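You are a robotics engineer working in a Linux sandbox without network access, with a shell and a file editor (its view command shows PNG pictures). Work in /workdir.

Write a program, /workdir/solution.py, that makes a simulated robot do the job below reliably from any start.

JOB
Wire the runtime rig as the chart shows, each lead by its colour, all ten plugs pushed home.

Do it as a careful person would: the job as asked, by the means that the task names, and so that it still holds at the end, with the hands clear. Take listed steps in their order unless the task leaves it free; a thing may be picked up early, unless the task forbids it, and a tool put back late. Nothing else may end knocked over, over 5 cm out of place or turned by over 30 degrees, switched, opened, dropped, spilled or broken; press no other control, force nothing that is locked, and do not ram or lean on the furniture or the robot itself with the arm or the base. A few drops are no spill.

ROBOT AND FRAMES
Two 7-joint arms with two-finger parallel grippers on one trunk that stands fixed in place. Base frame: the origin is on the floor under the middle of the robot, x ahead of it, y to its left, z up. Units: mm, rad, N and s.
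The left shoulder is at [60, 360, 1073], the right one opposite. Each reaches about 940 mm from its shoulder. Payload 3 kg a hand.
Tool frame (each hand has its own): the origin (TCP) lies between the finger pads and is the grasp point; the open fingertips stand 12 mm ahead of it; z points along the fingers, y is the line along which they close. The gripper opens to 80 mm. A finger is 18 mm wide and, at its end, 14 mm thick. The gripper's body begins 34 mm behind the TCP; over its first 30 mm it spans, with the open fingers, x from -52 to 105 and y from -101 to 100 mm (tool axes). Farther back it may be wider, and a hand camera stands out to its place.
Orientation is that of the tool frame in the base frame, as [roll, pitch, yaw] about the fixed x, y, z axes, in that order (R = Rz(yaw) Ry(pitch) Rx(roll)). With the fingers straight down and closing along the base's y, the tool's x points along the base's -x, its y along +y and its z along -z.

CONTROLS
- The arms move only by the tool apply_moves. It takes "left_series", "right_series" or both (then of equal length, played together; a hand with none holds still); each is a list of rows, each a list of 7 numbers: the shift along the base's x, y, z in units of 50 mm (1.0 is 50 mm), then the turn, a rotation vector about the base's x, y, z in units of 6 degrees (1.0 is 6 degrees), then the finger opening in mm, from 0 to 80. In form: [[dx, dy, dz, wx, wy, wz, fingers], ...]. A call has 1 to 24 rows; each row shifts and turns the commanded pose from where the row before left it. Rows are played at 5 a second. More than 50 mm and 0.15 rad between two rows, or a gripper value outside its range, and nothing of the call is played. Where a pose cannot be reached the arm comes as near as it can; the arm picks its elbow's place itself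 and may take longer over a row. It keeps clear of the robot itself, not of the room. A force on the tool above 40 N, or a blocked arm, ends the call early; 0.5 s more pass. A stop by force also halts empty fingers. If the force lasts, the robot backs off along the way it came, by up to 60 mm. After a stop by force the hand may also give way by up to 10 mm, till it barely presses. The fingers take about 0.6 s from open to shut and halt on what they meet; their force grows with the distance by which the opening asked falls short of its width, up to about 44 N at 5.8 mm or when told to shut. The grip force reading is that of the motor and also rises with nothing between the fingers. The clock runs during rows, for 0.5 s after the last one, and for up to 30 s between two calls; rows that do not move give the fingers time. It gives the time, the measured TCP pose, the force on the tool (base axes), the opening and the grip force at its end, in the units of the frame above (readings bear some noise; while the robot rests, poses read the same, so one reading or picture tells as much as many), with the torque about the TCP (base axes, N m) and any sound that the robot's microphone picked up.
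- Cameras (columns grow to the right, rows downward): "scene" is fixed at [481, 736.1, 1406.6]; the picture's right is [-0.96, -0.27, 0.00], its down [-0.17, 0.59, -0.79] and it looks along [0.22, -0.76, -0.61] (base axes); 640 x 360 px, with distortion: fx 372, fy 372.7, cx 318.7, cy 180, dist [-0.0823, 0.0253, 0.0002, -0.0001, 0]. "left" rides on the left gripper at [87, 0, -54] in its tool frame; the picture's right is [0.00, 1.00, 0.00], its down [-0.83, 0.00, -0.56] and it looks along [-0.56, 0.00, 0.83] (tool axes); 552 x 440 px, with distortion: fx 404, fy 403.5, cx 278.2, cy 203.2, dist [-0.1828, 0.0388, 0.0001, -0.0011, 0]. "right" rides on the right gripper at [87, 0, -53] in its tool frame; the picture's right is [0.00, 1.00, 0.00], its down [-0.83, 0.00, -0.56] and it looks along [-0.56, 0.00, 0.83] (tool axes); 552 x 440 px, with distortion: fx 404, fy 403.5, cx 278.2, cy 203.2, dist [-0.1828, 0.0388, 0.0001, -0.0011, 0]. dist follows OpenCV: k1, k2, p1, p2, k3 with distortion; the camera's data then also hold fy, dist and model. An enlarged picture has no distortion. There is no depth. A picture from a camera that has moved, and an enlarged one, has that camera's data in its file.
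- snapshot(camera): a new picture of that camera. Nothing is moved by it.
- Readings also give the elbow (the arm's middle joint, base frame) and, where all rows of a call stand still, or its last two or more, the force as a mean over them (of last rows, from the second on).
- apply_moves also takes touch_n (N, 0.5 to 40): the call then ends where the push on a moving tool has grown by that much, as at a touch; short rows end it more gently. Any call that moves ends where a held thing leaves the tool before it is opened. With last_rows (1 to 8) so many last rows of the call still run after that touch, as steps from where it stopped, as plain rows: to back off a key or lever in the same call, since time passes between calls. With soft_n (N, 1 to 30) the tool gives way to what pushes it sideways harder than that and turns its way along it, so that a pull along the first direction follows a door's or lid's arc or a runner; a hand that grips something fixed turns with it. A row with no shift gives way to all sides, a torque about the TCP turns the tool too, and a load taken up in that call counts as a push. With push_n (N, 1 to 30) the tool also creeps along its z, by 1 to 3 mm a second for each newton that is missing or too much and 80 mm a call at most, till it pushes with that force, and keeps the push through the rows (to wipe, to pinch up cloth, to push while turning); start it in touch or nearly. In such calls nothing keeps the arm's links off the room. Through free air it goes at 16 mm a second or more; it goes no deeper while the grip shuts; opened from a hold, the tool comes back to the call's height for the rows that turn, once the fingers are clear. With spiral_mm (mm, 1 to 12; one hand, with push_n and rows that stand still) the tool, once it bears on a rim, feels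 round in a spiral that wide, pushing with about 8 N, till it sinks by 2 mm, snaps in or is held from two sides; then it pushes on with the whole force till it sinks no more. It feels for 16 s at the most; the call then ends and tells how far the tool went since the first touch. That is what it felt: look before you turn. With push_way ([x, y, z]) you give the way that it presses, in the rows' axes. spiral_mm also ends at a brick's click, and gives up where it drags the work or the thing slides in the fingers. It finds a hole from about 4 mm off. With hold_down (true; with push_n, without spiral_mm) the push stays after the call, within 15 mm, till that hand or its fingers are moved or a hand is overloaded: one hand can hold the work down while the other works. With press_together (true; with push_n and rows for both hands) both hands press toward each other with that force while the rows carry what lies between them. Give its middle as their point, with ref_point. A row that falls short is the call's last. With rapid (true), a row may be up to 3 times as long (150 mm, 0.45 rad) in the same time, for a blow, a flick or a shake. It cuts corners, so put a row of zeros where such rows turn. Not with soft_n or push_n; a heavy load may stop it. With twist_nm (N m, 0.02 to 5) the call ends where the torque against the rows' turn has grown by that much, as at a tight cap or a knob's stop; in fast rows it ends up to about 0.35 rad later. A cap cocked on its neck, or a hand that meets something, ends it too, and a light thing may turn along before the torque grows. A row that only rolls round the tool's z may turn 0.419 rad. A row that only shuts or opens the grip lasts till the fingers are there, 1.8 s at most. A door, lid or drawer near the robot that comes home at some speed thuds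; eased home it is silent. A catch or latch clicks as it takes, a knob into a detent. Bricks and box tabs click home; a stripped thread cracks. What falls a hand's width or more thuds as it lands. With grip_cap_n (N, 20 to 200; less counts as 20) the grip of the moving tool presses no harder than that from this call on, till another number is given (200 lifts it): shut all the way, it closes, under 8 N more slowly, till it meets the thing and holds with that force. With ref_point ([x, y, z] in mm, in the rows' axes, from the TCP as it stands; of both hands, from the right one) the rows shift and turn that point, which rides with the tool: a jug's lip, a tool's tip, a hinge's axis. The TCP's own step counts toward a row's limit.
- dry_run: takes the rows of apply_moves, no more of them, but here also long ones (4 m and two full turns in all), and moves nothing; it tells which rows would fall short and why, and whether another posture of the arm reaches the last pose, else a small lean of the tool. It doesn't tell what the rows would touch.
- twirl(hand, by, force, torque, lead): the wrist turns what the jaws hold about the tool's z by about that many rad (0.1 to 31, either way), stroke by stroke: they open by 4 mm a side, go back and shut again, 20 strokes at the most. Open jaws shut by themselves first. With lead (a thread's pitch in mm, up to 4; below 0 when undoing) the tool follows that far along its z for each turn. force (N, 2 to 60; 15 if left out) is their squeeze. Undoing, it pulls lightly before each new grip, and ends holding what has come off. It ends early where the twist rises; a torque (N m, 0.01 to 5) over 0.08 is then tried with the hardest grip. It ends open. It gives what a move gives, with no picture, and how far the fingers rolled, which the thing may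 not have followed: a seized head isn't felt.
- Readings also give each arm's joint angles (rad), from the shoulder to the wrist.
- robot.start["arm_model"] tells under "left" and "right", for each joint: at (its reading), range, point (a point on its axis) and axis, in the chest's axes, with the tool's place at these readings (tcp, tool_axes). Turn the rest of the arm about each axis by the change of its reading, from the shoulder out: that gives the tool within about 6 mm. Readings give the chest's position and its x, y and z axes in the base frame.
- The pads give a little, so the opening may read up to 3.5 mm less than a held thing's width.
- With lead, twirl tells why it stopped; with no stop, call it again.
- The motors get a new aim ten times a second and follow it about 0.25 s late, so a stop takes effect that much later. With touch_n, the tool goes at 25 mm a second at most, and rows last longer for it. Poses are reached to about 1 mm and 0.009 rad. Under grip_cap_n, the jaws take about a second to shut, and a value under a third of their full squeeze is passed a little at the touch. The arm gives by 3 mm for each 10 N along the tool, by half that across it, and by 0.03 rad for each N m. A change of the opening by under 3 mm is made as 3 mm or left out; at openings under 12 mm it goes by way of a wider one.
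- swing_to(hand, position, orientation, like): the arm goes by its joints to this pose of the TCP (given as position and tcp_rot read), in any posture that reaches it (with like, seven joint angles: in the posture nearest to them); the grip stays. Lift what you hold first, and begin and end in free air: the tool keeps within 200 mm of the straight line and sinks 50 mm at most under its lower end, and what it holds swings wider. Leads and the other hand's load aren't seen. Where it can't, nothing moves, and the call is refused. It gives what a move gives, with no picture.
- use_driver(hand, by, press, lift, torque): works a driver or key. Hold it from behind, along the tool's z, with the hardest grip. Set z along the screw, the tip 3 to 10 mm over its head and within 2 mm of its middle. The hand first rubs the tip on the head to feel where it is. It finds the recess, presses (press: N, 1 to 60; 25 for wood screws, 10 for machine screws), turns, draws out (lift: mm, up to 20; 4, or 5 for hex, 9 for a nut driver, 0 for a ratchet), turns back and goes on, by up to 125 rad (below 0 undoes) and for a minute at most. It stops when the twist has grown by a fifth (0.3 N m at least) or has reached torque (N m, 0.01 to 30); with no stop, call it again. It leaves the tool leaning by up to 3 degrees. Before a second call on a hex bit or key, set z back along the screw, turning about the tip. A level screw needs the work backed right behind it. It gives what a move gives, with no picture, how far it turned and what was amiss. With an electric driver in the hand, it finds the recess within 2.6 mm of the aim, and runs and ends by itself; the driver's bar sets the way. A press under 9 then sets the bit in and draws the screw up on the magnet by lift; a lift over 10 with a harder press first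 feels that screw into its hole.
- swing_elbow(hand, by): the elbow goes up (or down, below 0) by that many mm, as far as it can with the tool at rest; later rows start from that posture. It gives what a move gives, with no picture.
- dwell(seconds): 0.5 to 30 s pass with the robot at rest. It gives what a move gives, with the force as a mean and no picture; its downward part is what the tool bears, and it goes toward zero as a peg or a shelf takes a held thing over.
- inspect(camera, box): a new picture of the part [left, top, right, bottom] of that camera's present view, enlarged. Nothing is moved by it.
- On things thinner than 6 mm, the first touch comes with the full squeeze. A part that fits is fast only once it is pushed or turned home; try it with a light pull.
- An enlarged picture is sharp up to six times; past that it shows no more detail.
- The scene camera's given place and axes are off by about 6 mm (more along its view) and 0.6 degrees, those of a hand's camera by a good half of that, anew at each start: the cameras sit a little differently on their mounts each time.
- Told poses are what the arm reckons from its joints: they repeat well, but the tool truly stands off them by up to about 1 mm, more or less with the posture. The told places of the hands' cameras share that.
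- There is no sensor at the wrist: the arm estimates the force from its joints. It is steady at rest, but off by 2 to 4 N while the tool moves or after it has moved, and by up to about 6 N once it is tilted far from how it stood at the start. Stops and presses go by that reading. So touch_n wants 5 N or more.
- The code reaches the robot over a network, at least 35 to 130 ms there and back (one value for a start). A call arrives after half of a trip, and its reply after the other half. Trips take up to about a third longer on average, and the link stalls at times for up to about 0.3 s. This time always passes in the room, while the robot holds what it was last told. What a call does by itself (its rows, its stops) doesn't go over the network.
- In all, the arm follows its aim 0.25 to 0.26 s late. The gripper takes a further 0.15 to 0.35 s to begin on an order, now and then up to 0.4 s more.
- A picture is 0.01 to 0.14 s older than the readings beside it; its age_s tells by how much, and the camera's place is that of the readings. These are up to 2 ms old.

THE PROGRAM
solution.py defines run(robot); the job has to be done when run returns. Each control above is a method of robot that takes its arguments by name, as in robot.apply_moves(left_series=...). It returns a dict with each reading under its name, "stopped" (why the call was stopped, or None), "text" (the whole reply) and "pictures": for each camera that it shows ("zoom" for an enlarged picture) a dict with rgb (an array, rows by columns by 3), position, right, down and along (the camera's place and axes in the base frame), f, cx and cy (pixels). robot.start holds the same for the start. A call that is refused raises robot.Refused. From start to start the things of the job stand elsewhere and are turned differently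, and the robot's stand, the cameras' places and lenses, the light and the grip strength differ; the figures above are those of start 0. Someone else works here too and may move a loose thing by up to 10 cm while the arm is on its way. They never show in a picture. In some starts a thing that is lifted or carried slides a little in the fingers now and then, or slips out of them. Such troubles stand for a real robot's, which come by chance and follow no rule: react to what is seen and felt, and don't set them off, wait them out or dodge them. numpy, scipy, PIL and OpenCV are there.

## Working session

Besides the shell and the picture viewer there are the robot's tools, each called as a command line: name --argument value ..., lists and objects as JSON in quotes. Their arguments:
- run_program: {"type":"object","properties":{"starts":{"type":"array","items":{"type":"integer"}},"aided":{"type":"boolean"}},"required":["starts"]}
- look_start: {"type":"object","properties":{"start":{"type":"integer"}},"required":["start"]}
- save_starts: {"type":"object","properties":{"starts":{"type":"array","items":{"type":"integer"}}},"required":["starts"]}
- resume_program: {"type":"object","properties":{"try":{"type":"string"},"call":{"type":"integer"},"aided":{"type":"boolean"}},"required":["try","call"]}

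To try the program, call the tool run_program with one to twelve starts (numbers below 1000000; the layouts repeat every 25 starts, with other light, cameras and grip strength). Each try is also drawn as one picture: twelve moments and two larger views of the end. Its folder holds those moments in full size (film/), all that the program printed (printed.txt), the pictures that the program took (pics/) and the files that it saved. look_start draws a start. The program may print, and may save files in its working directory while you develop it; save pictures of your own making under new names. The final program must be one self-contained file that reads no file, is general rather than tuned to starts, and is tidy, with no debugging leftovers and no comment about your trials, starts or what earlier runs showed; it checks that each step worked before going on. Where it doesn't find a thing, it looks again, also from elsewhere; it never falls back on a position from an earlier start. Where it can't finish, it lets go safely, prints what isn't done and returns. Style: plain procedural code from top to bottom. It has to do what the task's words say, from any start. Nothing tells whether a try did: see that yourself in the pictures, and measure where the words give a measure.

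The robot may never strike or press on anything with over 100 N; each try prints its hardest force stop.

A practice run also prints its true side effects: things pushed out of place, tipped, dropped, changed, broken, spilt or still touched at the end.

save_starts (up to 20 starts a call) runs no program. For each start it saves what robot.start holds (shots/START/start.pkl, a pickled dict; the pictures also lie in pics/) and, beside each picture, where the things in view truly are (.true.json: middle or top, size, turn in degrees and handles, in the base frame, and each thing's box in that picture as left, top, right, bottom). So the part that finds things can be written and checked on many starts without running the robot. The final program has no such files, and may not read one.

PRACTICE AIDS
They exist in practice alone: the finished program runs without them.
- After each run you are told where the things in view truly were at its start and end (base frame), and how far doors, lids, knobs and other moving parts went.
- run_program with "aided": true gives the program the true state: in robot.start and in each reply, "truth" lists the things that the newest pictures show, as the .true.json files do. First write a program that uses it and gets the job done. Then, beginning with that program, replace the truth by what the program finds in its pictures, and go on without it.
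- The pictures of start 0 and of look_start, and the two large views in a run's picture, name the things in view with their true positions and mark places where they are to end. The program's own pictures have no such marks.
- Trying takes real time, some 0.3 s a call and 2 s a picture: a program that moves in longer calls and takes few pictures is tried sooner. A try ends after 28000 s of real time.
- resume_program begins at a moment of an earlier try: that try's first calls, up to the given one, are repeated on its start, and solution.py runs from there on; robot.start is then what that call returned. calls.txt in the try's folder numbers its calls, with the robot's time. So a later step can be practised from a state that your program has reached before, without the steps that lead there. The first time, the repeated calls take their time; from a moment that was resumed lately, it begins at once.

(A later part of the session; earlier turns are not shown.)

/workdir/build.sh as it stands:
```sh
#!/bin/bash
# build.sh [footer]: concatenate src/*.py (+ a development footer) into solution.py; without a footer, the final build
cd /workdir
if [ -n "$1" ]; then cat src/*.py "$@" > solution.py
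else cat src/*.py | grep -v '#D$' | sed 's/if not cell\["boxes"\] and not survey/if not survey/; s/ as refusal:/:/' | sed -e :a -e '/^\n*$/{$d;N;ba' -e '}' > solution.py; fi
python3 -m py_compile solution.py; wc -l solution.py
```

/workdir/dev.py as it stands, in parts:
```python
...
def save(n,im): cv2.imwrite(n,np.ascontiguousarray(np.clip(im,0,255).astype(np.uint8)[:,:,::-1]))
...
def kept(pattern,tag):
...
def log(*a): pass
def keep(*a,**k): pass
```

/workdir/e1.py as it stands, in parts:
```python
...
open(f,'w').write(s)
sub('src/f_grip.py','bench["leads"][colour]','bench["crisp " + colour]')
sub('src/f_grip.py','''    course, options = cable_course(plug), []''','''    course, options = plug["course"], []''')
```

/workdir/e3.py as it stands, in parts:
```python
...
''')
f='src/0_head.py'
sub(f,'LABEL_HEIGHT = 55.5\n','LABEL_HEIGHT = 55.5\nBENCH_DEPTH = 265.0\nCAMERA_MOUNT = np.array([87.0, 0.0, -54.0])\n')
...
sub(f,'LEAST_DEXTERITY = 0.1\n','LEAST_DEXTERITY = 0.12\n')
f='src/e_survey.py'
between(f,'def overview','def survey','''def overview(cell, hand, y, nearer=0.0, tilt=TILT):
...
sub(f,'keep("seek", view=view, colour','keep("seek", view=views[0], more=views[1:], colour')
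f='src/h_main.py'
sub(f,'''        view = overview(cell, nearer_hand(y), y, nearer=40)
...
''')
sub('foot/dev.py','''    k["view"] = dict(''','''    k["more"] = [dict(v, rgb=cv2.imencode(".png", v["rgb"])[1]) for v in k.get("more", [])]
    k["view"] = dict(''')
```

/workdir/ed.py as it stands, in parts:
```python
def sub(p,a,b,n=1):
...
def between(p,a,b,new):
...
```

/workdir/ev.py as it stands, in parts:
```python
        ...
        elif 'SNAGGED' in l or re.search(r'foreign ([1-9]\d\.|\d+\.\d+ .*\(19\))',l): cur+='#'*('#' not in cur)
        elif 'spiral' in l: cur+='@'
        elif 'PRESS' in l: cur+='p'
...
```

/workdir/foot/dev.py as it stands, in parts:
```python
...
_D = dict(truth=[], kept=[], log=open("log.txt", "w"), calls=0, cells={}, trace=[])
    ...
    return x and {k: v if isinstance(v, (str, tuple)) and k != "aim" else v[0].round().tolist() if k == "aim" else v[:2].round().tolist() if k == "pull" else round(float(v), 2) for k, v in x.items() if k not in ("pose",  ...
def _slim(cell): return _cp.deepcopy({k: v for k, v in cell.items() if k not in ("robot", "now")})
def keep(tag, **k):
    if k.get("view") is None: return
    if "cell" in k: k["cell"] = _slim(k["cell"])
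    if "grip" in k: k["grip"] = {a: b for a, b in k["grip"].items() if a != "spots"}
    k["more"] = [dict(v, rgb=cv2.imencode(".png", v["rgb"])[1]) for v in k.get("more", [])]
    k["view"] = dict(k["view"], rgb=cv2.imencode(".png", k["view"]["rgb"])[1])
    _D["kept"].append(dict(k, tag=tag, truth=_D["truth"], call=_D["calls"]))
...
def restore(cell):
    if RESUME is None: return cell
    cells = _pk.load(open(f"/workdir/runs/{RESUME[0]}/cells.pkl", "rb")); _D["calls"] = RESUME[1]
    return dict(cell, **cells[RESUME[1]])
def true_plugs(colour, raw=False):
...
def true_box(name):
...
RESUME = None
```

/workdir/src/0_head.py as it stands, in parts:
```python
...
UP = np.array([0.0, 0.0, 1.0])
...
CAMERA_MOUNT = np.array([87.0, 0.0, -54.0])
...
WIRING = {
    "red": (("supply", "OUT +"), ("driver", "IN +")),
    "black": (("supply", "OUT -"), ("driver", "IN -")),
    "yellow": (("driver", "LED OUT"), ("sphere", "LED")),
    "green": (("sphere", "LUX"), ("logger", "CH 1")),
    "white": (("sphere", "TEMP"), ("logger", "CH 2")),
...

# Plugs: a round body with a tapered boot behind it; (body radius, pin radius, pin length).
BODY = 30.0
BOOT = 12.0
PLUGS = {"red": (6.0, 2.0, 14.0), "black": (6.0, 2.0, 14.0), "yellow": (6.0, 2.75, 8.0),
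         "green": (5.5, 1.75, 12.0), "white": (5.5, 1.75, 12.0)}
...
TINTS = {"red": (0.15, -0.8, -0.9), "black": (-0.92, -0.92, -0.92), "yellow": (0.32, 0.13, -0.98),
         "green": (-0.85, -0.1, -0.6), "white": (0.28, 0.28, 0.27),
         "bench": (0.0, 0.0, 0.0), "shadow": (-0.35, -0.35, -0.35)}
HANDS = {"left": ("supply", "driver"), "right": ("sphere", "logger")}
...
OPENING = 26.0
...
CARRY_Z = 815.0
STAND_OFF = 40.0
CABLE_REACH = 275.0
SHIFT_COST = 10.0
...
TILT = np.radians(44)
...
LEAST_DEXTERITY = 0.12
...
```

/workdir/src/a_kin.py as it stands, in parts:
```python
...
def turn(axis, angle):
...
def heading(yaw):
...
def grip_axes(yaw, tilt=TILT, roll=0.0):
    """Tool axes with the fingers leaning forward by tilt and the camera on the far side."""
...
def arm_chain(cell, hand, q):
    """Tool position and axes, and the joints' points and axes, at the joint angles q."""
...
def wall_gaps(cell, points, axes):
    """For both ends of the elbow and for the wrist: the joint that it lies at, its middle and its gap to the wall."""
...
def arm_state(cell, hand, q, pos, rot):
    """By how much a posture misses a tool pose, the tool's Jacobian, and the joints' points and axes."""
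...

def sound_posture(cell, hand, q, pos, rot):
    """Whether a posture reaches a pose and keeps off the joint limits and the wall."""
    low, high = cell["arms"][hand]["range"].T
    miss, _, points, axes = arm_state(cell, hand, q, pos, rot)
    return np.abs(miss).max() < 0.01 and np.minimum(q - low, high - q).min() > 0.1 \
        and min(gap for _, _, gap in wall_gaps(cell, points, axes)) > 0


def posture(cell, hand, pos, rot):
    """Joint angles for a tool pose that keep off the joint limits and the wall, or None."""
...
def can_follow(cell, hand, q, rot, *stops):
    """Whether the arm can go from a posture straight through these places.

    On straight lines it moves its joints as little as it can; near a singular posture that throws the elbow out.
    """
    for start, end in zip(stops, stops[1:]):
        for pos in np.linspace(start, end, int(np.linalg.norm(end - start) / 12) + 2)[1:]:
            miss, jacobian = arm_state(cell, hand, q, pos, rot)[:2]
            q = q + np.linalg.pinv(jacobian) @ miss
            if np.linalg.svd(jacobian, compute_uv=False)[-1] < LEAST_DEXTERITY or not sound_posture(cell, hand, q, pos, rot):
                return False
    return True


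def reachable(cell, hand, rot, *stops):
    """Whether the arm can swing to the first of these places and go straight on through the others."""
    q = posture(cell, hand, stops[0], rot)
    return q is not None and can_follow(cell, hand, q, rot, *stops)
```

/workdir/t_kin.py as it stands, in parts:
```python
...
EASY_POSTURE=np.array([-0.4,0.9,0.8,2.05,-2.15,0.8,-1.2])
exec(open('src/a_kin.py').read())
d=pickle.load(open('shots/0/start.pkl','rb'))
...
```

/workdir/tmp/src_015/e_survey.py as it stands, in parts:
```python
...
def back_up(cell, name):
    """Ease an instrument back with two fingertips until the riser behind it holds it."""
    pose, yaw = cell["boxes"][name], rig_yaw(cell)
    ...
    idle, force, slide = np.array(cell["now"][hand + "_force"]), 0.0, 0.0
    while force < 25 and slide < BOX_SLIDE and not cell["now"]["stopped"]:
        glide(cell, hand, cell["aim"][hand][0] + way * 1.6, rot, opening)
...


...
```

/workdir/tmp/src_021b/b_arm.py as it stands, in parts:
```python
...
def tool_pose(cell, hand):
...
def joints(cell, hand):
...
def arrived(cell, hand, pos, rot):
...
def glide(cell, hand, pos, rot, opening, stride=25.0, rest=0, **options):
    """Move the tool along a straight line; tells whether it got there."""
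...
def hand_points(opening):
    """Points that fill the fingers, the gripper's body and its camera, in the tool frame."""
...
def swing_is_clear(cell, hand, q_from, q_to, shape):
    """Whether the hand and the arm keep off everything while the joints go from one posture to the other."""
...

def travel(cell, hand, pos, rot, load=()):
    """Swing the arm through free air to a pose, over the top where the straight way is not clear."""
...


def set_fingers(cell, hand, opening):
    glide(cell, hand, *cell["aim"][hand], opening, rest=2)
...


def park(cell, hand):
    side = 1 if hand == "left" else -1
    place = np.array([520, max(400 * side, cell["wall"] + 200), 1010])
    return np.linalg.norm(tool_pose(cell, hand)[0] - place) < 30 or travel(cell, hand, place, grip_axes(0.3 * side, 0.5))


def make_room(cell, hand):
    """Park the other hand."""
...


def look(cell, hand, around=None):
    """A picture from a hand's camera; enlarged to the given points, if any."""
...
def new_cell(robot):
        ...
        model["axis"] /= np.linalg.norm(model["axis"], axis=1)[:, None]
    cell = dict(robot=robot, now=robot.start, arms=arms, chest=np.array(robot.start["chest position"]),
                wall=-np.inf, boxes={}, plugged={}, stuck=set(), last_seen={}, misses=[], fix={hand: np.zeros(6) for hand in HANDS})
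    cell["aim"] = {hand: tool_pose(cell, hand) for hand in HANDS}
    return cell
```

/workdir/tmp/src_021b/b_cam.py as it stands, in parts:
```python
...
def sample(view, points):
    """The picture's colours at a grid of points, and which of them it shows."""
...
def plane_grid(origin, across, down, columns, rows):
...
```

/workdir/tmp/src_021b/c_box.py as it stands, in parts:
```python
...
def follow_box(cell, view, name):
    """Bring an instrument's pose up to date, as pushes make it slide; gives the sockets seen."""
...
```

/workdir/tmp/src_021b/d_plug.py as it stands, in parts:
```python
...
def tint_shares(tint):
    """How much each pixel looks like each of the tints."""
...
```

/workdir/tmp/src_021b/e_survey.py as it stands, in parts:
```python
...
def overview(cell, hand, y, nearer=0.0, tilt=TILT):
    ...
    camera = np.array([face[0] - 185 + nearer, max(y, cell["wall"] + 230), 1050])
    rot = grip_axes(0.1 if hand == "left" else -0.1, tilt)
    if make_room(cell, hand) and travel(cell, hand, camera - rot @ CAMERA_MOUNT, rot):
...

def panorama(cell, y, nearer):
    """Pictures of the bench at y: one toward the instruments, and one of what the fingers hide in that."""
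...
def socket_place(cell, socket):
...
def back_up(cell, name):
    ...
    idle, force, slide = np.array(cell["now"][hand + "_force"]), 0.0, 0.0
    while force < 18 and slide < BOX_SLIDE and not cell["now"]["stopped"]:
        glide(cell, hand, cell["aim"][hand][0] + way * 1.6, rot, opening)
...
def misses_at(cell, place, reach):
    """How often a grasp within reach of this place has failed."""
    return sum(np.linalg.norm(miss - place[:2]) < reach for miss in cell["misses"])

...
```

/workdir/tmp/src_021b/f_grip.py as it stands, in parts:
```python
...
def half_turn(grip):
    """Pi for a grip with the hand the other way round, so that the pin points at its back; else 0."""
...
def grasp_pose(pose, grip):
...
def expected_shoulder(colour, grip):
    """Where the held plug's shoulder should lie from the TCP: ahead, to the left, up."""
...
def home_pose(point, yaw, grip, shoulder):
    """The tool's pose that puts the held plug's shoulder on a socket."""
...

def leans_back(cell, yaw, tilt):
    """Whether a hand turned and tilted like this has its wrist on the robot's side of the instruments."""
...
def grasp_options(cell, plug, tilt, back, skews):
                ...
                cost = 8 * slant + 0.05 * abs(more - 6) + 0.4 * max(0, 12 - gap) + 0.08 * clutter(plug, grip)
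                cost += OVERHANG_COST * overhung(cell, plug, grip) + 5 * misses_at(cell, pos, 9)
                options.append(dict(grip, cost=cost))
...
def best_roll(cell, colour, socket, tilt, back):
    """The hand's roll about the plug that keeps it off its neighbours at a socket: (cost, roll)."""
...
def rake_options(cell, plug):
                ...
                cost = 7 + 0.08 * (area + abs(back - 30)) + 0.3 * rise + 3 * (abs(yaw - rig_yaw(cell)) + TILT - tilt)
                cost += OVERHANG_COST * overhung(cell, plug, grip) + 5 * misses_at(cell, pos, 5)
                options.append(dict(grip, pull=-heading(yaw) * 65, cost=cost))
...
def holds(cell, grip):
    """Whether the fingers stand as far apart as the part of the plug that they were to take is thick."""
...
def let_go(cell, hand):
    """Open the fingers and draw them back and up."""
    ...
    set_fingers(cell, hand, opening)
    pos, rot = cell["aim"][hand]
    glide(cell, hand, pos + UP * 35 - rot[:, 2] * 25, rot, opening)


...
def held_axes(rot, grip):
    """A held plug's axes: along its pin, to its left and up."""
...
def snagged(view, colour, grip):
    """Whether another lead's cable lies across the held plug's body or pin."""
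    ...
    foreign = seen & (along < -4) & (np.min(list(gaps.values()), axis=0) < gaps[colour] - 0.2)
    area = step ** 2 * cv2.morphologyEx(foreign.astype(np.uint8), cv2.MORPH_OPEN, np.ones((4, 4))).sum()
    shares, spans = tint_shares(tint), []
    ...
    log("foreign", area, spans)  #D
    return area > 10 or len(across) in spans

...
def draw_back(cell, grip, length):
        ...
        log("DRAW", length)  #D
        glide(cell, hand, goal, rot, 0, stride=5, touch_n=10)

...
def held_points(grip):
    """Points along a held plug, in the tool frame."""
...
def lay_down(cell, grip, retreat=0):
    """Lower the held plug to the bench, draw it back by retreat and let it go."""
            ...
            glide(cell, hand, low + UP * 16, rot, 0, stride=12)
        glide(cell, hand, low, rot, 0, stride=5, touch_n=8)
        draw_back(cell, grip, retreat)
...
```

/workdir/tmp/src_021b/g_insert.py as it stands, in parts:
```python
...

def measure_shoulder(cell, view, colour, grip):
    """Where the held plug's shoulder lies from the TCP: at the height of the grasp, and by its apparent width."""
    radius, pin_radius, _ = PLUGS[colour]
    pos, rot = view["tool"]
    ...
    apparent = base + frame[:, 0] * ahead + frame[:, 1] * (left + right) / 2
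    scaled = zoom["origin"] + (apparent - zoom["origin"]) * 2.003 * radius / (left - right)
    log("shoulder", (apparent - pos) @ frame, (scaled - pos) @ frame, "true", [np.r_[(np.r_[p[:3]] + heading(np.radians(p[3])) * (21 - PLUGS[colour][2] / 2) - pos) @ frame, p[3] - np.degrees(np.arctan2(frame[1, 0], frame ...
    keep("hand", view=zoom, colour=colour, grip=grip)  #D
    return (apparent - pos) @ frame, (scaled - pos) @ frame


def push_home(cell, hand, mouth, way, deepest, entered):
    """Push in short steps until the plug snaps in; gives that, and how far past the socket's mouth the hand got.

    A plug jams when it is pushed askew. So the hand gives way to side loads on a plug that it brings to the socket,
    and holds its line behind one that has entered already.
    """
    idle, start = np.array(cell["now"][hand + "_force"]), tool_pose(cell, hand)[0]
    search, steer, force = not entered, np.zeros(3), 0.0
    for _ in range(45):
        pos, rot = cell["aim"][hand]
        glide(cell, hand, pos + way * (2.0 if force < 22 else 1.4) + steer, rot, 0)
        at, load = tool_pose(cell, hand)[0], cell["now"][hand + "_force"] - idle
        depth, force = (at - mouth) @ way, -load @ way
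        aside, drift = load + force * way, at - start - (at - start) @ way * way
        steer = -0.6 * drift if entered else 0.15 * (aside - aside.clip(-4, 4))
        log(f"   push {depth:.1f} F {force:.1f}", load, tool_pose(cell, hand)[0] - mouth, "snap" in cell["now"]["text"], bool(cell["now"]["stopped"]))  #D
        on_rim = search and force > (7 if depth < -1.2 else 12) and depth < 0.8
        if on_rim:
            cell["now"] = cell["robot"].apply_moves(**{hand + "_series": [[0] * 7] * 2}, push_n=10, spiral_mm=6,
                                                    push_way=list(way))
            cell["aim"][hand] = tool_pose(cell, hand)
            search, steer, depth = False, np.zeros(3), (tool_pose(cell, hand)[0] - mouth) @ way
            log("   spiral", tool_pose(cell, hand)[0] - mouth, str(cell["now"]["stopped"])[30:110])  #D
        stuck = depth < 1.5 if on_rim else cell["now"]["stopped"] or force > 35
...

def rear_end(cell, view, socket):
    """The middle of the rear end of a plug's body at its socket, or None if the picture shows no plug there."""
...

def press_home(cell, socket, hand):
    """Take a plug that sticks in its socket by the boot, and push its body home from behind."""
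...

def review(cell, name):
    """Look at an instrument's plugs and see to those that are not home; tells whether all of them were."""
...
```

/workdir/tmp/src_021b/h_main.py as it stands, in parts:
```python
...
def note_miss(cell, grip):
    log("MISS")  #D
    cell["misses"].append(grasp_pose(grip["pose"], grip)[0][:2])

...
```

View /workdir/tmp/a.png

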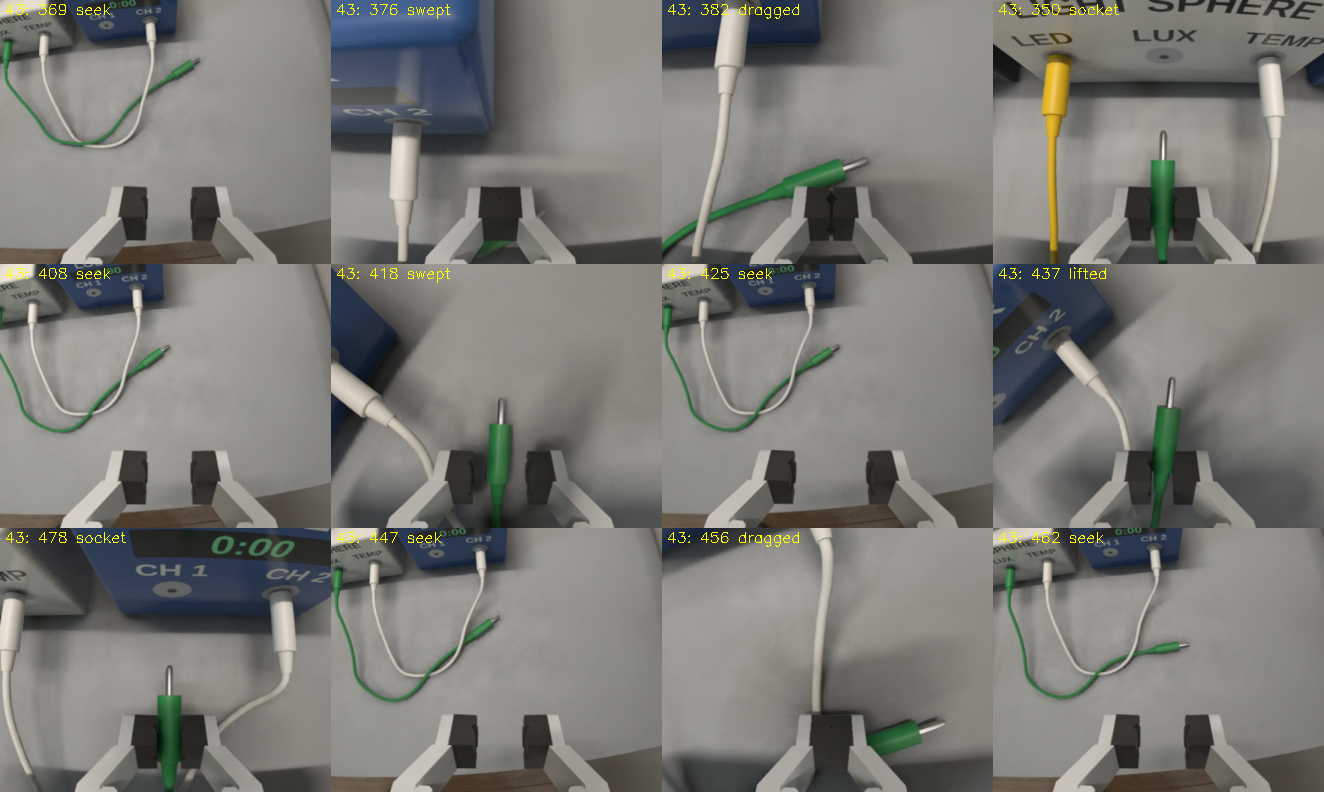

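```bash
cd /workdir; cat > t43.py <<'E'
from dev import *
import dev
out=[]
def parts(view, colour, grip):
    pos, rot = view["tool"]
    frame, step = held_axes(rot, grip), 0.5
    shoulder = pos + frame @ (expected_shoulder(colour, grip) + UP * 2)
    along, across = np.arange(4 - BODY, PLUGS[colour][2], step), np.arange(-4.5, 4.6, step)
    patch, seen = sample(view, plane_grid(shoulder, frame[:, 0], frame[:, 1], along, across))
    around = sample(view, plane_grid(shoulder, frame[:, 0], frame[:, 1], np.arange(0.0, 20), np.arange(-22.0, 23)))[0]
    tint = np.log((patch + 2) / (np.median(around, axis=(0, 1)) + 2))
    hue = cv2.GaussianBlur(tint - tint.mean(-1, keepdims=True), (0, 0), 1.0)
    gaps = {name: np.linalg.norm(hue - np.subtract(TINTS[name], np.mean(TINTS[name])).round(1), axis=-1) for name in WIRING}
    foreign = seen & (along < -4) & (np.min(list(gaps.values()), axis=0) < gaps[colour] - 0.2)
    m=cv2.morphologyEx(foreign.astype(np.uint8), cv2.MORPH_OPEN, np.ones((4, 4)))
    shares, spans = tint_shares(tint), {}
    for other in set(WIRING) - {colour}:
        mask = cv2.morphologyEx((seen & (along > -6) & (shares[other] > 0.5)).astype(np.uint8), cv2.MORPH_OPEN, np.ones((3, 3)))
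        spans[other] = max([0]+list(cv2.connectedComponentsWithStats(mask)[2][1:, cv2.CC_STAT_HEIGHT]))
    return m.sum()/4, m[abs(across)<2.6].sum()/4, max(spans.items(),key=lambda s:s[1])
ims=[];n=0;fl=0
for pat in('016*','017*','018*','020*','021*'):
  for tag in('lifted','socket'):
    for k in kept(pat,tag):
        if 'grip' not in k or 'colour' not in k or 'skew' not in k['grip']: continue
        n+=1; fl+=abs(k['grip']['skew'])>2
        a,b,s=parts(k['view'],k['colour'],k['grip'])
        if a>5 or s[1]>=15:
            print(len(ims),k['run'],k['call'],tag,k['colour'],a,b,s,{x:round(k['grip'][x],2) for x in('tilt','skew','back')})
            im=cv2.resize(k['view']['rgb'][120:440,116:436],(240,240),interpolation=cv2.INTER_AREA); cv2.putText(im,str(len(ims)),(4,14),0,.5,(255,255,0),1); ims.append(im)
print(n,fl)
while len(ims)%6: ims.append(ims[0]*0)
save('/workdir/tmp/a.png',np.vstack([np.hstack(ims[i:i+6]) for i in range(0,len(ims),6)]))
E
python3 t43.py
```

```text
0 018_start21 333 socket green 9.25 4.25 ('white', np.int32(19)) {'tilt': np.float64(0.56), 'skew': np.float64(-0.17), 'back': 26}
1 020_start21 338 lifted green 36.25 21.25 ('white', np.int32(4)) {'tilt': np.float64(0.56), 'skew': np.float64(-0.17), 'back': 26}
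2 020_start4 345 lifted green 78.0 33.0 ('white', np.int32(4)) {'tilt': np.float64(0.77), 'skew': np.float64(0.0), 'back': 26}
3 020_start6 397 lifted green 0.0 0.0 ('white', np.int32(19)) {'tilt': np.float64(0.56), 'skew': np.float64(0.0), 'back': 20}
4 020_start6 434 lifted green 0.0 0.0 ('white', np.int32(16)) {'tilt': np.float64(0.77), 'skew': np.float64(0.0), 'back': 20}
5 020_start8 348 lifted green 66.75 30.75 ('white', np.int32(2)) {'tilt': np.float64(0.56), 'skew': np.float64(0.0), 'back': 23}
6 020_start8 370 lifted green 96.5 64.0 ('white', np.int32(3)) {'tilt': np.float64(0.56), 'skew': np.float64(-0.17), 'back': 20}
7 020_start8 391 lifted green 98.25 80.5 ('white', np.int32(9)) {'tilt': np.float64(0.77), 'skew': np.float64(-0.35), 'back': 23}
8 020_start6 438 socket green 0.0 0.0 ('white', np.int32(19)) {'tilt': np.float64(0.77), 'skew': np.float64(0.0), 'back': 20}
9 021_start43 398 lifted green 24.0 0.0 ('yellow', 0) {'tilt': np.float64(0.77), 'skew': np.float64(0.35), 'back': 26}
10 021_start43 437 lifted green 12.0 3.25 ('white', np.int32(6)) {'tilt': np.float64(0.56), 'skew': np.float64(0.35), 'back': 20}
682 0
```

View /workdir/tmp/a.png

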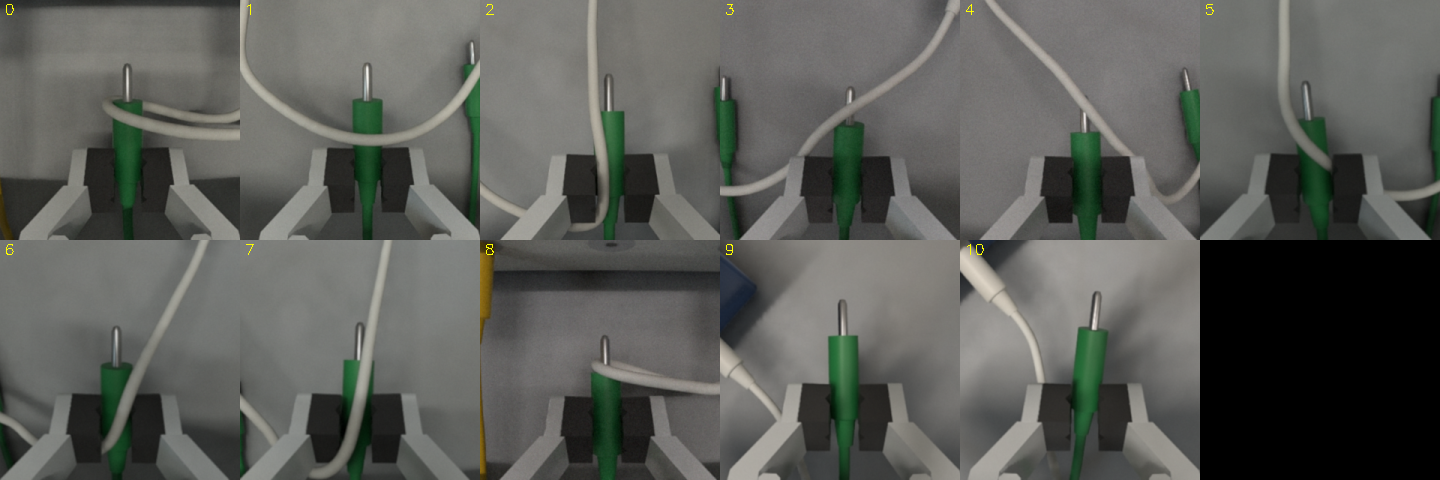

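```bash
cd /workdir; for r in 29 32; do grep -E "socket \(|lettering|BACKED|PLUGGED|DRAG|dragged|PRESS|left \[" runs/021_start$r/log.txt | grep -vE "supply|'driver'|lettering driver" | sed "s/'//g" | cut -c1-170 | tail -22; echo; done
```

```text
[370] left [2.1, -1.5, 1.1]
[370] PLUGGED white (logger, CH 2) 526.8
[393] socket (logger, CH 1) [ 792.3 -303.7 782. ] [ 792.2 -331.7  -0.1] [([ 790., -332.,  0.])] force [0.4, -2.3, 1.3]
[413] left [1.6, -3.0, -0.2]
[413] PLUGGED green (logger, CH 1) 590.1
[417] DRAG green [[722.8, -340.9, -76.2, 86.6]] {tilt: 0.77, back: 15.0, skew: 0.0, rise: 0.0, opening: 0.0, pull: [-65.0, 0.0], cost: 7.34, hand: right}
[429] dragged [-39.9 -0.8  3.8] True
[436] DRAG green [[696.3, -353.5, -100.7, 80.8]] {tilt: 0.38, back: 122.0, skew: 0.35, opening: 24.76, cost: 21.47, pull: [-57.0, 57.0], hand: right}
[444] dragged [-32.1 34.1  4.7] True
[451] DRAG green [[734.2, -325.7, -61.5, 72.9]] {tilt: 0.0, back: 122.0, skew: 0.0, opening: 23.5, cost: 12.82, pull: [-61.0, 52.0], hand: right}
[459] dragged [-14.3 14.9  3.7] True
[482] DRAG green [[737.4, -299.1, -38.0, 61.8]] {tilt: 0.0, back: 107.0, skew: 0.0, opening: 23.5, cost: 8.01, pull: [-35.0, 49.0], hand: right}
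[490] dragged [-12.4 20.3  3.8] True
[497] DRAG green [[749.0, -283.3, -23.0, 83.0]] {tilt: 0.38, back: 77.0, skew: 0.0, opening: 23.5, cost: 6.91, pull: [-28.0, 29.0], hand: right}
[505] dragged [-27.8 28.8  5.5] False
[587] lettering logger [ 791.6 -330.2  -0.5] 0.78 [([ 791., -332.,  0.])]
[589] lettering sphere [ 778.4 -152.3  -7.3] 0.8 [([ 777.6, -153.3,  -7. ])]
[618] socket (sphere, LUX) [ 779.3 -153.2 782. ] [ 779.3 -153.2  -7.5] [([ 777.6, -153.3,  -7. ])] force [0.5, -2.5, 1.8]
[632] left [2.9, -3.1, -0.3]
[632] PLUGGED green (sphere, LUX) 1035.2
[634] lettering logger [ 791.4 -331.4  -0.3] 0.79 [([ 791., -332.,  0.])]
[636] lettering sphere [ 778.5 -152.8  -7.3] 0.77 [([ 777.6, -153.3,  -7. ])]

[102] left [-1.8, 0.9, -2.9]
[140] left [-1.5, 0.4, -2.9]
[176] left [0.1, 0.9, -3.5]
[214] left [-1.4, 0.8, -3.5]
[236] socket (sphere, LED) [774.2 -10. 782. ] [771.7 -64.1 -2.6] [([772. , -64.2, -2. ])] force [-2.6, -2.5, -0.5]
[253] left [-2.7, -0.7, -0.8]
[253] PRESS (sphere, LED)
[267] PLUGGED yellow (sphere, LED) 390.1
[290] socket (logger, CH 2) [ 790.5 -260.7 782. ] [ 790.5 -232.5  -0.1] [([ 790., -232.,  0.])] force [-1.8, -0.5, -1.2]
[304] left [-1.2, -1.4, -2.6]
[304] PLUGGED white (logger, CH 2) 441.7
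[323] socket (sphere, TEMP) [ 775.4 -111.7 782. ] [781.9 -57.9 -6.9] [([781.6, -57.3, -7. ])] force [-2.3, -0.2, -1.9]
[337] left [-2.2, -1.5, -1.4]
[337] PLUGGED white (sphere, TEMP) 483.5
[362] socket (logger, CH 1) [ 790.3 -204.6 782. ] [ 790.2 -232.6  -0.1] [([ 790., -232.,  0.])] force [-2.3, -1.7, 0.2]
[377] left [-2.1, -0.6, -1.2]
[377] PLUGGED green (logger, CH 1) 536.1
[398] socket (sphere, LUX) [781.6 -57.8 782. ] [781.6 -57.8 -6.9] [([781.6, -57.3, -7. ])] force [-2.4, -1.1, 0.1]
[416] left [-2.0, -1.7, -2.5]
[416] PLUGGED green (sphere, LUX) 585.5
[418] lettering logger [ 790.8 -231.8  -0.3] 0.81 [([ 791., -232.,  0.])]
[420] lettering sphere [782.9 -57.5 -6.5] 0.86 [([782.6, -56.3, -7. ])]
```

```bash
cd /workdir; grep -E "calibrated|BACKED" runs/021_start32/log.txt | cut -c1-250; grep -B40 "BACKED" runs/021_start32/log.txt | grep -E "back |BACKED" | awk '{printf "%s:%s ", $3,$5} /BACKED/{print ""}' | cut -c1-400; echo; grep -h "dragged" runs/02*/log.txt | awk '{print $NF}' | sort | uniq -c; grep -H "dragged.*True" runs/02*/log.txt | cut -c6-80 | tr '\n' ';'
```

```text
[14] calibrated 35 0.41 {'supply': ([789.9, 282.1, -0.1]), 'driver': ([789.6, 117.2, -0. ]), 'sphere': ([769.4, -63.8, -2.9]), 'logger': ([ 789.2, -233. ,  -0.1])}
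[29] BACKED sphere [770.6 -64.1 -2.6] [([772. , -64.2, -2. ])]
-2.8:-0.3 -1.6:-0.4 -1.5:4.0 -1.2:9.2 -0.8:12.9 -0.6:16.7 1.4:14.8 1.5:18.4 sphere:-64.1 

     31 False
      8 True
020_start10/log.txt:[465] dragged [-40.9 69.8  4.8] True;021_start27/log.txt:[495] dragged [-61.2 -0.9  3.5] True;021_start29/log.txt:[429] dragged [-39.9 -0.8  3.8] True;021_start29/log.txt:[444] dragged [-32.1 34.1  4.7] True;021_start29/log.txt:[459] dragged [-14.3 14.9  3.7] True;021_start29/log.txt:[490] dragged [-12.4 20.3  3.8] True;021_start43/log.txt:[381] dragged [-49.9 -1.8  3.4] True;021_start43/log.txt:[455] dragged [-50.5 14.2  3.3] True;
```

```bash
cd /workdir; python3 - <<'E'
from ed import *
# ---- arm
sub('src/a_kin.py','''def sound_posture(''','''def dexterity(cell, hand, q):
    """How far a posture is from a singular one."""
    return np.linalg.svd(arm_state(cell, hand, q, np.zeros(3), np.eye(3))[1], compute_uv=False)[-1]


def sound_posture(''')
sub('src/a_kin.py','''if np.linalg.svd(jacobian, compute_uv=False)[-1] < LEAST_DEXTERITY or''','''if dexterity(cell, hand, q) < LEAST_DEXTERITY or''')
sub('src/a_kin.py','''    q = posture(cell, hand, stops[0], rot)
    return q is not None and can_follow(cell, hand, q, rot, *stops)''','''    q = posture(cell, hand, stops[0], rot)
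    refused = any(arm == hand and q is not None and np.abs(q - other).max() < 0.25 for arm, other in cell["refused"])
    return q is not None and not refused and can_follow(cell, hand, q, rot, *stops)''')
between('src/b_arm.py','def travel(','def set_fingers','''def find_route(cell, hand, pos, rot, shape, ceiling):
    """The stops (posture, place, axes) on a clear way to a pose: straight, else over the top or round the front."""
    ends = tool_pose(cell, hand), (pos, rot)
    for height, setback in ((0, 0), (830, 0), (0, 40), (860, 0), (860, 40), (900, 0), (980, 0), (980, 60)):
        poses = [(np.array([x - setback, y, max(z, height)]), axes) for (x, y, z), axes in ends if z < height - 5 or setback]
        stops = [(posture(cell, hand, *pose), *pose) for pose in poses + [(pos, rot)]]
        postures = [joints(cell, hand)] + [stop[0] for stop in stops]
        if height <= ceiling and all(q is not None for q in postures) and all(
                swing_is_clear(cell, hand, a, b, shape) for a, b in zip(postures, postures[1:])):
            return stops
    return []


def pauses(cell, hand, q_from, q_to):
    """Stops that split a swing near the wall; in one piece, the elbow would stray where the arm is not dexterous."""
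    stops = []
    for q in np.linspace(q_from, q_to, int(np.abs(q_to - q_from).max() / 0.35) + 2)[1:-1]:
        pos, rot, *chain = arm_chain(cell, hand, q)
        if wall_gaps(cell, *chain)[0][2] < 80 and 0.09 < dexterity(cell, hand, q) < 0.18:
            stops.append((q, pos, rot))
    return stops


def swing(cell, hand, q, pos, rot):
    """Swing the arm by its joints to a pose, in the posture q; tells whether it got there."""
    try:
        cell["now"] = cell["robot"].swing_to(hand=hand, position=list(pos), like=list(q),
                                             orientation=list(Rotation.from_matrix(rot).as_euler("xyz")))
    except cell["robot"].Refused as refusal:
        log("travel refused", hand, pos, q, refusal)  #D
        cell["refused"].append((hand, q))
        return False
    cell["aim"][hand] = tool_pose(cell, hand) if cell["now"]["stopped"] else (pos, rot)
    return not cell["now"]["stopped"] and arrived(cell, hand, pos, rot)


def travel(cell, hand, pos, rot, load=()):
    """Bring the tool, and the load's points, through free air to a pose; back out where the arm is blocked."""
    shape = np.vstack([hand_points(cell["now"][hand + "_gripper_width"]), *load])
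    route, there = find_route(cell, hand, pos, rot, shape, 860 if len(load) else np.inf), False
    route or log("travel: no route", hand, pos, joints(cell, hand))  #D
    for goal in route:
        for stop in pauses(cell, hand, joints(cell, hand), goal[0]) + [goal]:
            start = joints(cell, hand), *tool_pose(cell, hand)
            there = swing(cell, hand, *stop)
            if cell["now"]["stopped"]:
                log("travel blocked", hand, stop[1], tool_pose(cell, hand)[0])  #D
                swing(cell, hand, *start)
                return False
        if not there:
            log("travel failed", hand, goal[1], tool_pose(cell, hand)[0])  #D
            break
    return there


''')
between('src/b_arm.py','def park(','def make_room','''def park(cell, hand):
    place = np.array([520, 400, 1010] if hand == "left" else [600, max(-400, cell["wall"] + 180), 1150])
    rot = grip_axes(0.3, 0.5) if hand == "left" else grip_axes(-0.3, 0.6)
    return np.linalg.norm(tool_pose(cell, hand)[0] - place) < 30 or travel(cell, hand, place, rot)


''')
sub('src/b_arm.py','''    cell = dict(robot=robot, now=robot.start, arms=arms, chest=np.array(robot.start["chest position"]),
                wall=-np.inf, boxes={}, plugged={}, stuck=set(), last_seen={}, misses=[], fix={hand: np.zeros(6) for hand in HANDS})''',
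'''    cell = dict(robot=robot, now=robot.start, arms=arms, chest=np.array(robot.start["chest position"]),
                fix={hand: np.zeros(6) for hand in HANDS}, wall=-np.inf, boxes={}, plugged={}, stuck=set(),
                last_seen={}, misses=[], refused=[])''')
# ---- survey
between('src/e_survey.py','    rot = grip_axes(0.1 if','def panorama','''    for ahead, yaw in ((0, 0.1 if hand == "left" else -0.1), (0, -0.3), (35, -0.1), (35, -0.3), (70, -0.1), (70, -0.3)):
        rot = grip_axes(yaw, tilt)
        pos = camera + (ahead, 0, 0) - rot @ CAMERA_MOUNT
        if reachable(cell, hand, rot, pos) and make_room(cell, hand) and travel(cell, hand, pos, rot):
            return look(cell, hand)
    return None


''')
sub('src/e_survey.py','while force < 18 and','while force < 25 and')
sub('src/e_survey.py','''    return sum(np.linalg.norm(miss - place[:2]) < reach for miss in cell["misses"])''','''    return sum(np.linalg.norm(miss["place"] - place[:2]) < reach for miss in cell["misses"])''')
# ---- grip
sub('src/f_grip.py','''def leans_back(''','''def repeat_cost(cell, grip):
    """A cost for each time that a grip at this place, or one of this kind nearby, has been tried before."""
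    place, count = grasp_pose(grip["pose"], grip)[0][:2], 0
    for miss in cell["misses"]:
        if (miss["back"] > BODY + BOOT) == (grip["back"] > BODY + BOOT) and ("rise" in miss) == ("rise" in grip):
            gap = np.linalg.norm(miss["place"] - place)
            count += int(gap < 12) + int(gap < 45 and miss["tilt"] == grip["tilt"] and half_turn(miss) == half_turn(grip))
    return 4.5 * count


def leans_back(''')
sub('src/f_grip.py','+ 5 * misses_at(cell, pos, 9)','+ repeat_cost(cell, grip)')
sub('src/f_grip.py','+ 5 * misses_at(cell, pos, 5)','+ repeat_cost(cell, grip)')
sub('src/f_grip.py','''    pos, rot = cell["aim"][hand]
    glide(cell, hand, pos + UP * 35 - rot[:, 2] * 25, rot, opening)''','''    pos, rot = cell["aim"][hand]
    if pos[2] < CARRY_Z - 12:
        glide(cell, hand, pos + UP * 35 - rot[:, 2] * 25, rot, opening)''')
sub('src/f_grip.py','''    around = sample(view, plane_grid(shoulder, frame[:, 0], frame[:, 1], np.arange(0.0, 20), np.arange(-22.0, 23)))[0]
''','''    beyond = np.cos(half_turn(grip)) * np.arange(22.0, 43) - grip["back"]
    around = sample(view, plane_grid(shoulder, frame[:, 0], frame[:, 1], beyond, np.arange(-22.0, 23)))[0]
''')
sub('src/f_grip.py','''.astype(np.uint8), cv2.MORPH_OPEN, np.ones((4, 4))).sum()''','''.astype(np.uint8), cv2.MORPH_OPEN, np.ones((4, 4)))[abs(across) < 2.6].sum()''')
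sub('src/f_grip.py','''    return area > 10 or len(across) in spans''','''    return area > 8 or step * max(spans, default=0) > 7.9''')
sub('src/h_main.py','''    cell["misses"].append(grasp_pose(grip["pose"], grip)[0][:2])''','''    cell["misses"].append(dict(grip, place=grasp_pose(grip["pose"], grip)[0][:2]))''')
sub('src/h_main.py','stride=5, touch_n=10)','stride=5, touch_n=8)')
# ---- insertion
between('src/g_insert.py','def push_home(','def rear_end','''def push_home(cell, hand, mouth, way, deepest, entered):
    """Push in short steps until the plug snaps in or stops; gives whether it snapped, and the depth past the mouth.

    A plug jams when it is pushed askew. So the hand gives way to side loads on a plug that it brings to the socket,
    and holds its line behind one that has entered already.
    """
    idle, start = np.array(cell["now"][hand + "_force"]), tool_pose(cell, hand)[0]
    steer, force, depth = np.zeros(3), 0.0, -np.inf
    for _ in range(45):
        pos, rot = cell["aim"][hand]
        glide(cell, hand, pos + way * (2.0 if force < 22 else 1.4) + steer, rot, 0)
        at, load = tool_pose(cell, hand)[0], cell["now"][hand + "_force"] - idle
        gain, depth, force = (at - mouth) @ way - depth, (at - mouth) @ way, -load @ way
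        aside, drift = load + force * way, at - start - (at - start) @ way * way
        steer = -0.6 * drift if entered else 0.15 * (aside - aside.clip(-4, 4))
        log(f"   push {depth:.1f} F {force:.1f}", load, tool_pose(cell, hand)[0] - mouth, "snap" in cell["now"]["text"], bool(cell["now"]["stopped"]))  #D
        on_rim = not entered and depth < 0.8 and force > (8.5 if gain < 0.3 else 17)
        if "snap" in cell["now"]["text"] or on_rim or cell["now"]["stopped"] or force > 35 or depth > deepest:
            break
    return "snap" in cell["now"]["text"], depth


''')
between('src/g_insert.py','def measure_shoulder','    radius, pin','''def measure_shoulder(cell, view, colour, grip):
    """Where the held plug's shoulder lies from the TCP: ahead, to the left, up."""
''')
sub('src/g_insert.py','''    scaled = zoom["origin"] + (apparent - zoom["origin"]) * 2.003 * radius / (left - right)
''','')
sub('src/g_insert.py','(apparent - pos) @ frame, (scaled - pos) @ frame, "true"','(apparent - pos) @ frame, "true"')
sub('src/g_insert.py','return (apparent - pos) @ frame, (scaled - pos) @ frame','return (apparent - pos) @ frame')
between('src/g_insert.py','def press_home(','def review','''def pull_out(cell, socket, hand, rear):
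    """Take a plug that is wedged in its socket by its body, draw it out and lay it on the bench."""
    colour, yaw = cell["plugged"].pop(socket), cell["boxes"][socket[0]][2]
    log("PULL", colour, socket)  #D
    grip = dict(hand=hand, tilt=TILT, back=23, skew=0.0, roll=best_roll(cell, colour, socket, TILT, 23)[1], thickness=(7, 14))
    pos, rot = home_pose(rear + heading(yaw) * BODY, yaw, grip, expected_shoulder(colour, grip))
    out = pos - heading(yaw) * (PLUGS[colour][2] + STAND_OFF)
    glide(cell, hand, pos - heading(yaw) * 20, rot, OPENING, rest=2)
    glide(cell, hand, pos, rot, OPENING, stride=5, touch_n=12)
    set_fingers(cell, hand, 0)
    if holds(cell, grip) and glide(cell, hand, out, rot, 0, stride=4, touch_n=30) and holds(cell, grip):
        cell["stuck"].discard(socket)
        lay_down(cell, grip)
    else:
        cell["plugged"][socket] = colour
        let_go(cell, hand)


def press_home(cell, socket, hand):
    """Take a plug that sticks in its socket by the boot and push its body home from behind, or else pull it out."""
    yaw, point = cell["boxes"][socket[0]][2], socket_place(cell, socket)
    way, rot = heading(yaw), grip_axes(yaw)
    log("PRESS", socket)  #D
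    set_fingers(cell, hand, 50)
    if not make_room(cell, hand) or not travel(cell, hand, point - way * 50 + UP * 50, rot):
        return
    view = look(cell, hand)
    keep("press", view=view, cell=cell, socket=socket)  #D
    rear = rear_end(cell, view, socket)
    if rear is None:
        return
    pos = rear - way * 18 + UP * 2.4
    glide(cell, hand, pos + UP * 40, rot, 20, rest=3)
    if glide(cell, hand, pos, rot, 20, stride=5, touch_n=12):
        set_fingers(cell, hand, 0)
        log("boot", cell["now"][hand + "_gripper_width"], cell["now"][hand + "_force"])  #D
        if push_home(cell, hand, pos, way, 30, entered=True)[0]:
            cell["stuck"].discard(socket)
        else:
            glide(cell, hand, tool_pose(cell, hand)[0], rot, 0)
    set_fingers(cell, hand, 20)
    if socket in cell["stuck"]:
        pull_out(cell, socket, hand, rear)
    else:
        let_go(cell, hand)


def insert(cell, colour, socket, grip):
    """Carry the held plug to its socket and push it in; gives "home", "stuck" (part way), "snagged" or None."""
    hand, pin = grip["hand"], PLUGS[colour][2]
    name, label = socket
    yaw = cell["boxes"][name][2]
    home, rot = home_pose(socket_place(cell, socket), yaw, grip, expected_shoulder(colour, grip))
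    before = home - heading(yaw) * (pin + STAND_OFF)
    if not travel(cell, hand, np.r_[before[:2], CARRY_Z], rot, held_points(grip)):
        return None
    if not glide(cell, hand, before, rot, 0, stride=15) or not holds(cell, grip):
        log("LOST", cell["now"][hand + "_gripper_width"], cell["now"]["stopped"])  #D
        return None
    view = look(cell, hand)
    keep("socket", view=view, socket=socket, cell=cell, grip=grip, colour=colour)  #D
    if snagged(view, colour, grip):
        log("SNAGGED")  #D
        return "snagged"
    shoulder = measure_shoulder(cell, view, colour, grip)
    point = follow_box(cell, view, name).get(label)
    log("socket", socket, point, cell["boxes"][name] * [1, 1, 57.3], true_box(name), "force", cell["now"][hand + "_force"])  #D
    if point is None or shoulder[0] < 17.5:
        return None
    yaw = cell["boxes"][name][2]
    way, (home, rot) = heading(yaw), home_pose(point, yaw, grip, shoulder)
    for aside, rise in PROBES:
        mouth = home + turn(UP, yaw) @ (-pin, aside, rise)
        mouth = mouth + _D.get("bias", lambda: 0)()  #D
        glide(cell, hand, mouth - way * 5, rot, 0, stride=12)
        glide(cell, hand, 2 * (mouth - way * 5) - tool_pose(cell, hand)[0], rot, 0)
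        snapped, depth = push_home(cell, hand, mouth, way, pin + min(shoulder[0] - 17, 6), entered=False)
        if snapped or depth > 3:
            return "home" if snapped else "stuck"
        log("RIM", aside, rise)  #D
        glide(cell, hand, mouth + way * (min(depth, 0) - 4), rot, 0)
    log("NO ENTRY")  #D
    glide(cell, hand, before, rot, 0, stride=8)
    return None


''')
sub('src/0_head.py','''CABLE_REACH =''','''# Where to feel for a socket's hole, one after the other: (to the left, up).
PROBES = ((0, 0), (0, -1.8), (1.6, 0), (-1.6, 0), (0, 1.8), (0, 0), (1.6, -2), (-1.6, -2), (0, -3.6), (1.6, 2), (-1.6, 2),
          (0, 3.6), (0, -5.4), (3.2, 0), (-3.2, 0))
CABLE_REACH =''')
sub('ev.py',"elif 'spiral' in l:","elif 'spiral' in l or 'RIM' in l:")
sub('foot/dev.py','''    k["more"] = [dict(v, rgb=cv2.imencode(".png", v["rgb"])[1]) for v in k.get("more", [])]
    k["view"] = dict(k["view"], rgb=cv2.imencode(".png", k["view"]["rgb"])[1])''','''    enc = lambda v: dict(v, rgb=cv2.imencode(".jpg", v["rgb"], [cv2.IMWRITE_JPEG_QUALITY, 97, cv2.IMWRITE_JPEG_SAMPLING_FACTOR, cv2.IMWRITE_JPEG_SAMPLING_FACTOR_444])[1])
    k["more"], k["view"] = [enc(v) for v in k.get("more", [])], enc(k["view"])''')
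sub('foot/dev.py','''def _slim(cell): return _cp.deepcopy({k: v for k, v in cell.items() if k not in ("robot", "now")})''','''def _slim(cell): return _cp.deepcopy({k: [{a: b for a, b in m.items() if a != "spots"} for m in v] if k == "misses" else v for k, v in cell.items() if k not in ("robot", "now")})''')
sub('foot/dev.py','''    return dict(cell, **cells[RESUME[1]])''','''    old = cells[RESUME[1]]
    return dict(cell, **dict(old, misses=[m for m in old["misses"] if isinstance(m, dict)]))''')
E
grep -n "checkpoint" runs/021_start26/log.txt | sed -n 8,16p;  grep -n "checkpoint" runs/021_start33/log.txt | sed -n 10,22p | tr '\n' ' '; ./build.sh foot/dev.py
```

```text
136:[203] -- checkpoint
158:[234] -- checkpoint
167:[253] -- checkpoint
176:[275] -- checkpoint
217:[332] -- checkpoint
218:[336] -- checkpoint
242:[369] -- checkpoint
265:[402] -- checkpoint
266:[406] -- checkpoint
165:[252] -- checkpoint 166:[257] -- checkpoint 191:[294] -- checkpoint 199:[310] -- checkpoint 211:[331] -- checkpoint 238:[373] -- checkpoint 239:[377] -- checkpoint 247:[384] -- checkpoint 256:[400] -- checkpoint 283:[438] -- checkpoint 291:[454] -- checkpoint 299:[469] -- checkpoint 305:[475] -- checkpoint 1759 solution.py
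```

```bash
cd /workdir; cat > foot/x2.py <<'E'

def _bias():
    n = sum(k["tag"] == "socket" for k in _D["kept"]); r = np.random.default_rng(n + int(abs(_D["trace"][20]["left_position"][1]) if "left_position" in _D["trace"][20] else 0))
    a, d = r.uniform(0, 6.28), r.uniform(1.6, 3.2)
    b = np.array([0, 0.75 * d * np.cos(a), d * np.sin(a)])
    if _D.get("lastn") != n: _D["lastn"] = n; log("BIAS", b)
    return b
_D["bias"] = _bias
_insert, _seen = insert, set()
def insert(cell, colour, socket, grip):
    out = _insert(cell, colour, socket, grip)
    if out == "home" and socket not in _seen and socket[1] in ("IN +", "LED", "CH 2"):
        _seen.add(socket); return "stuck"
    return out
E
./build.sh foot/dev.py foot/x2.py
```

```text
1773 solution.py
```

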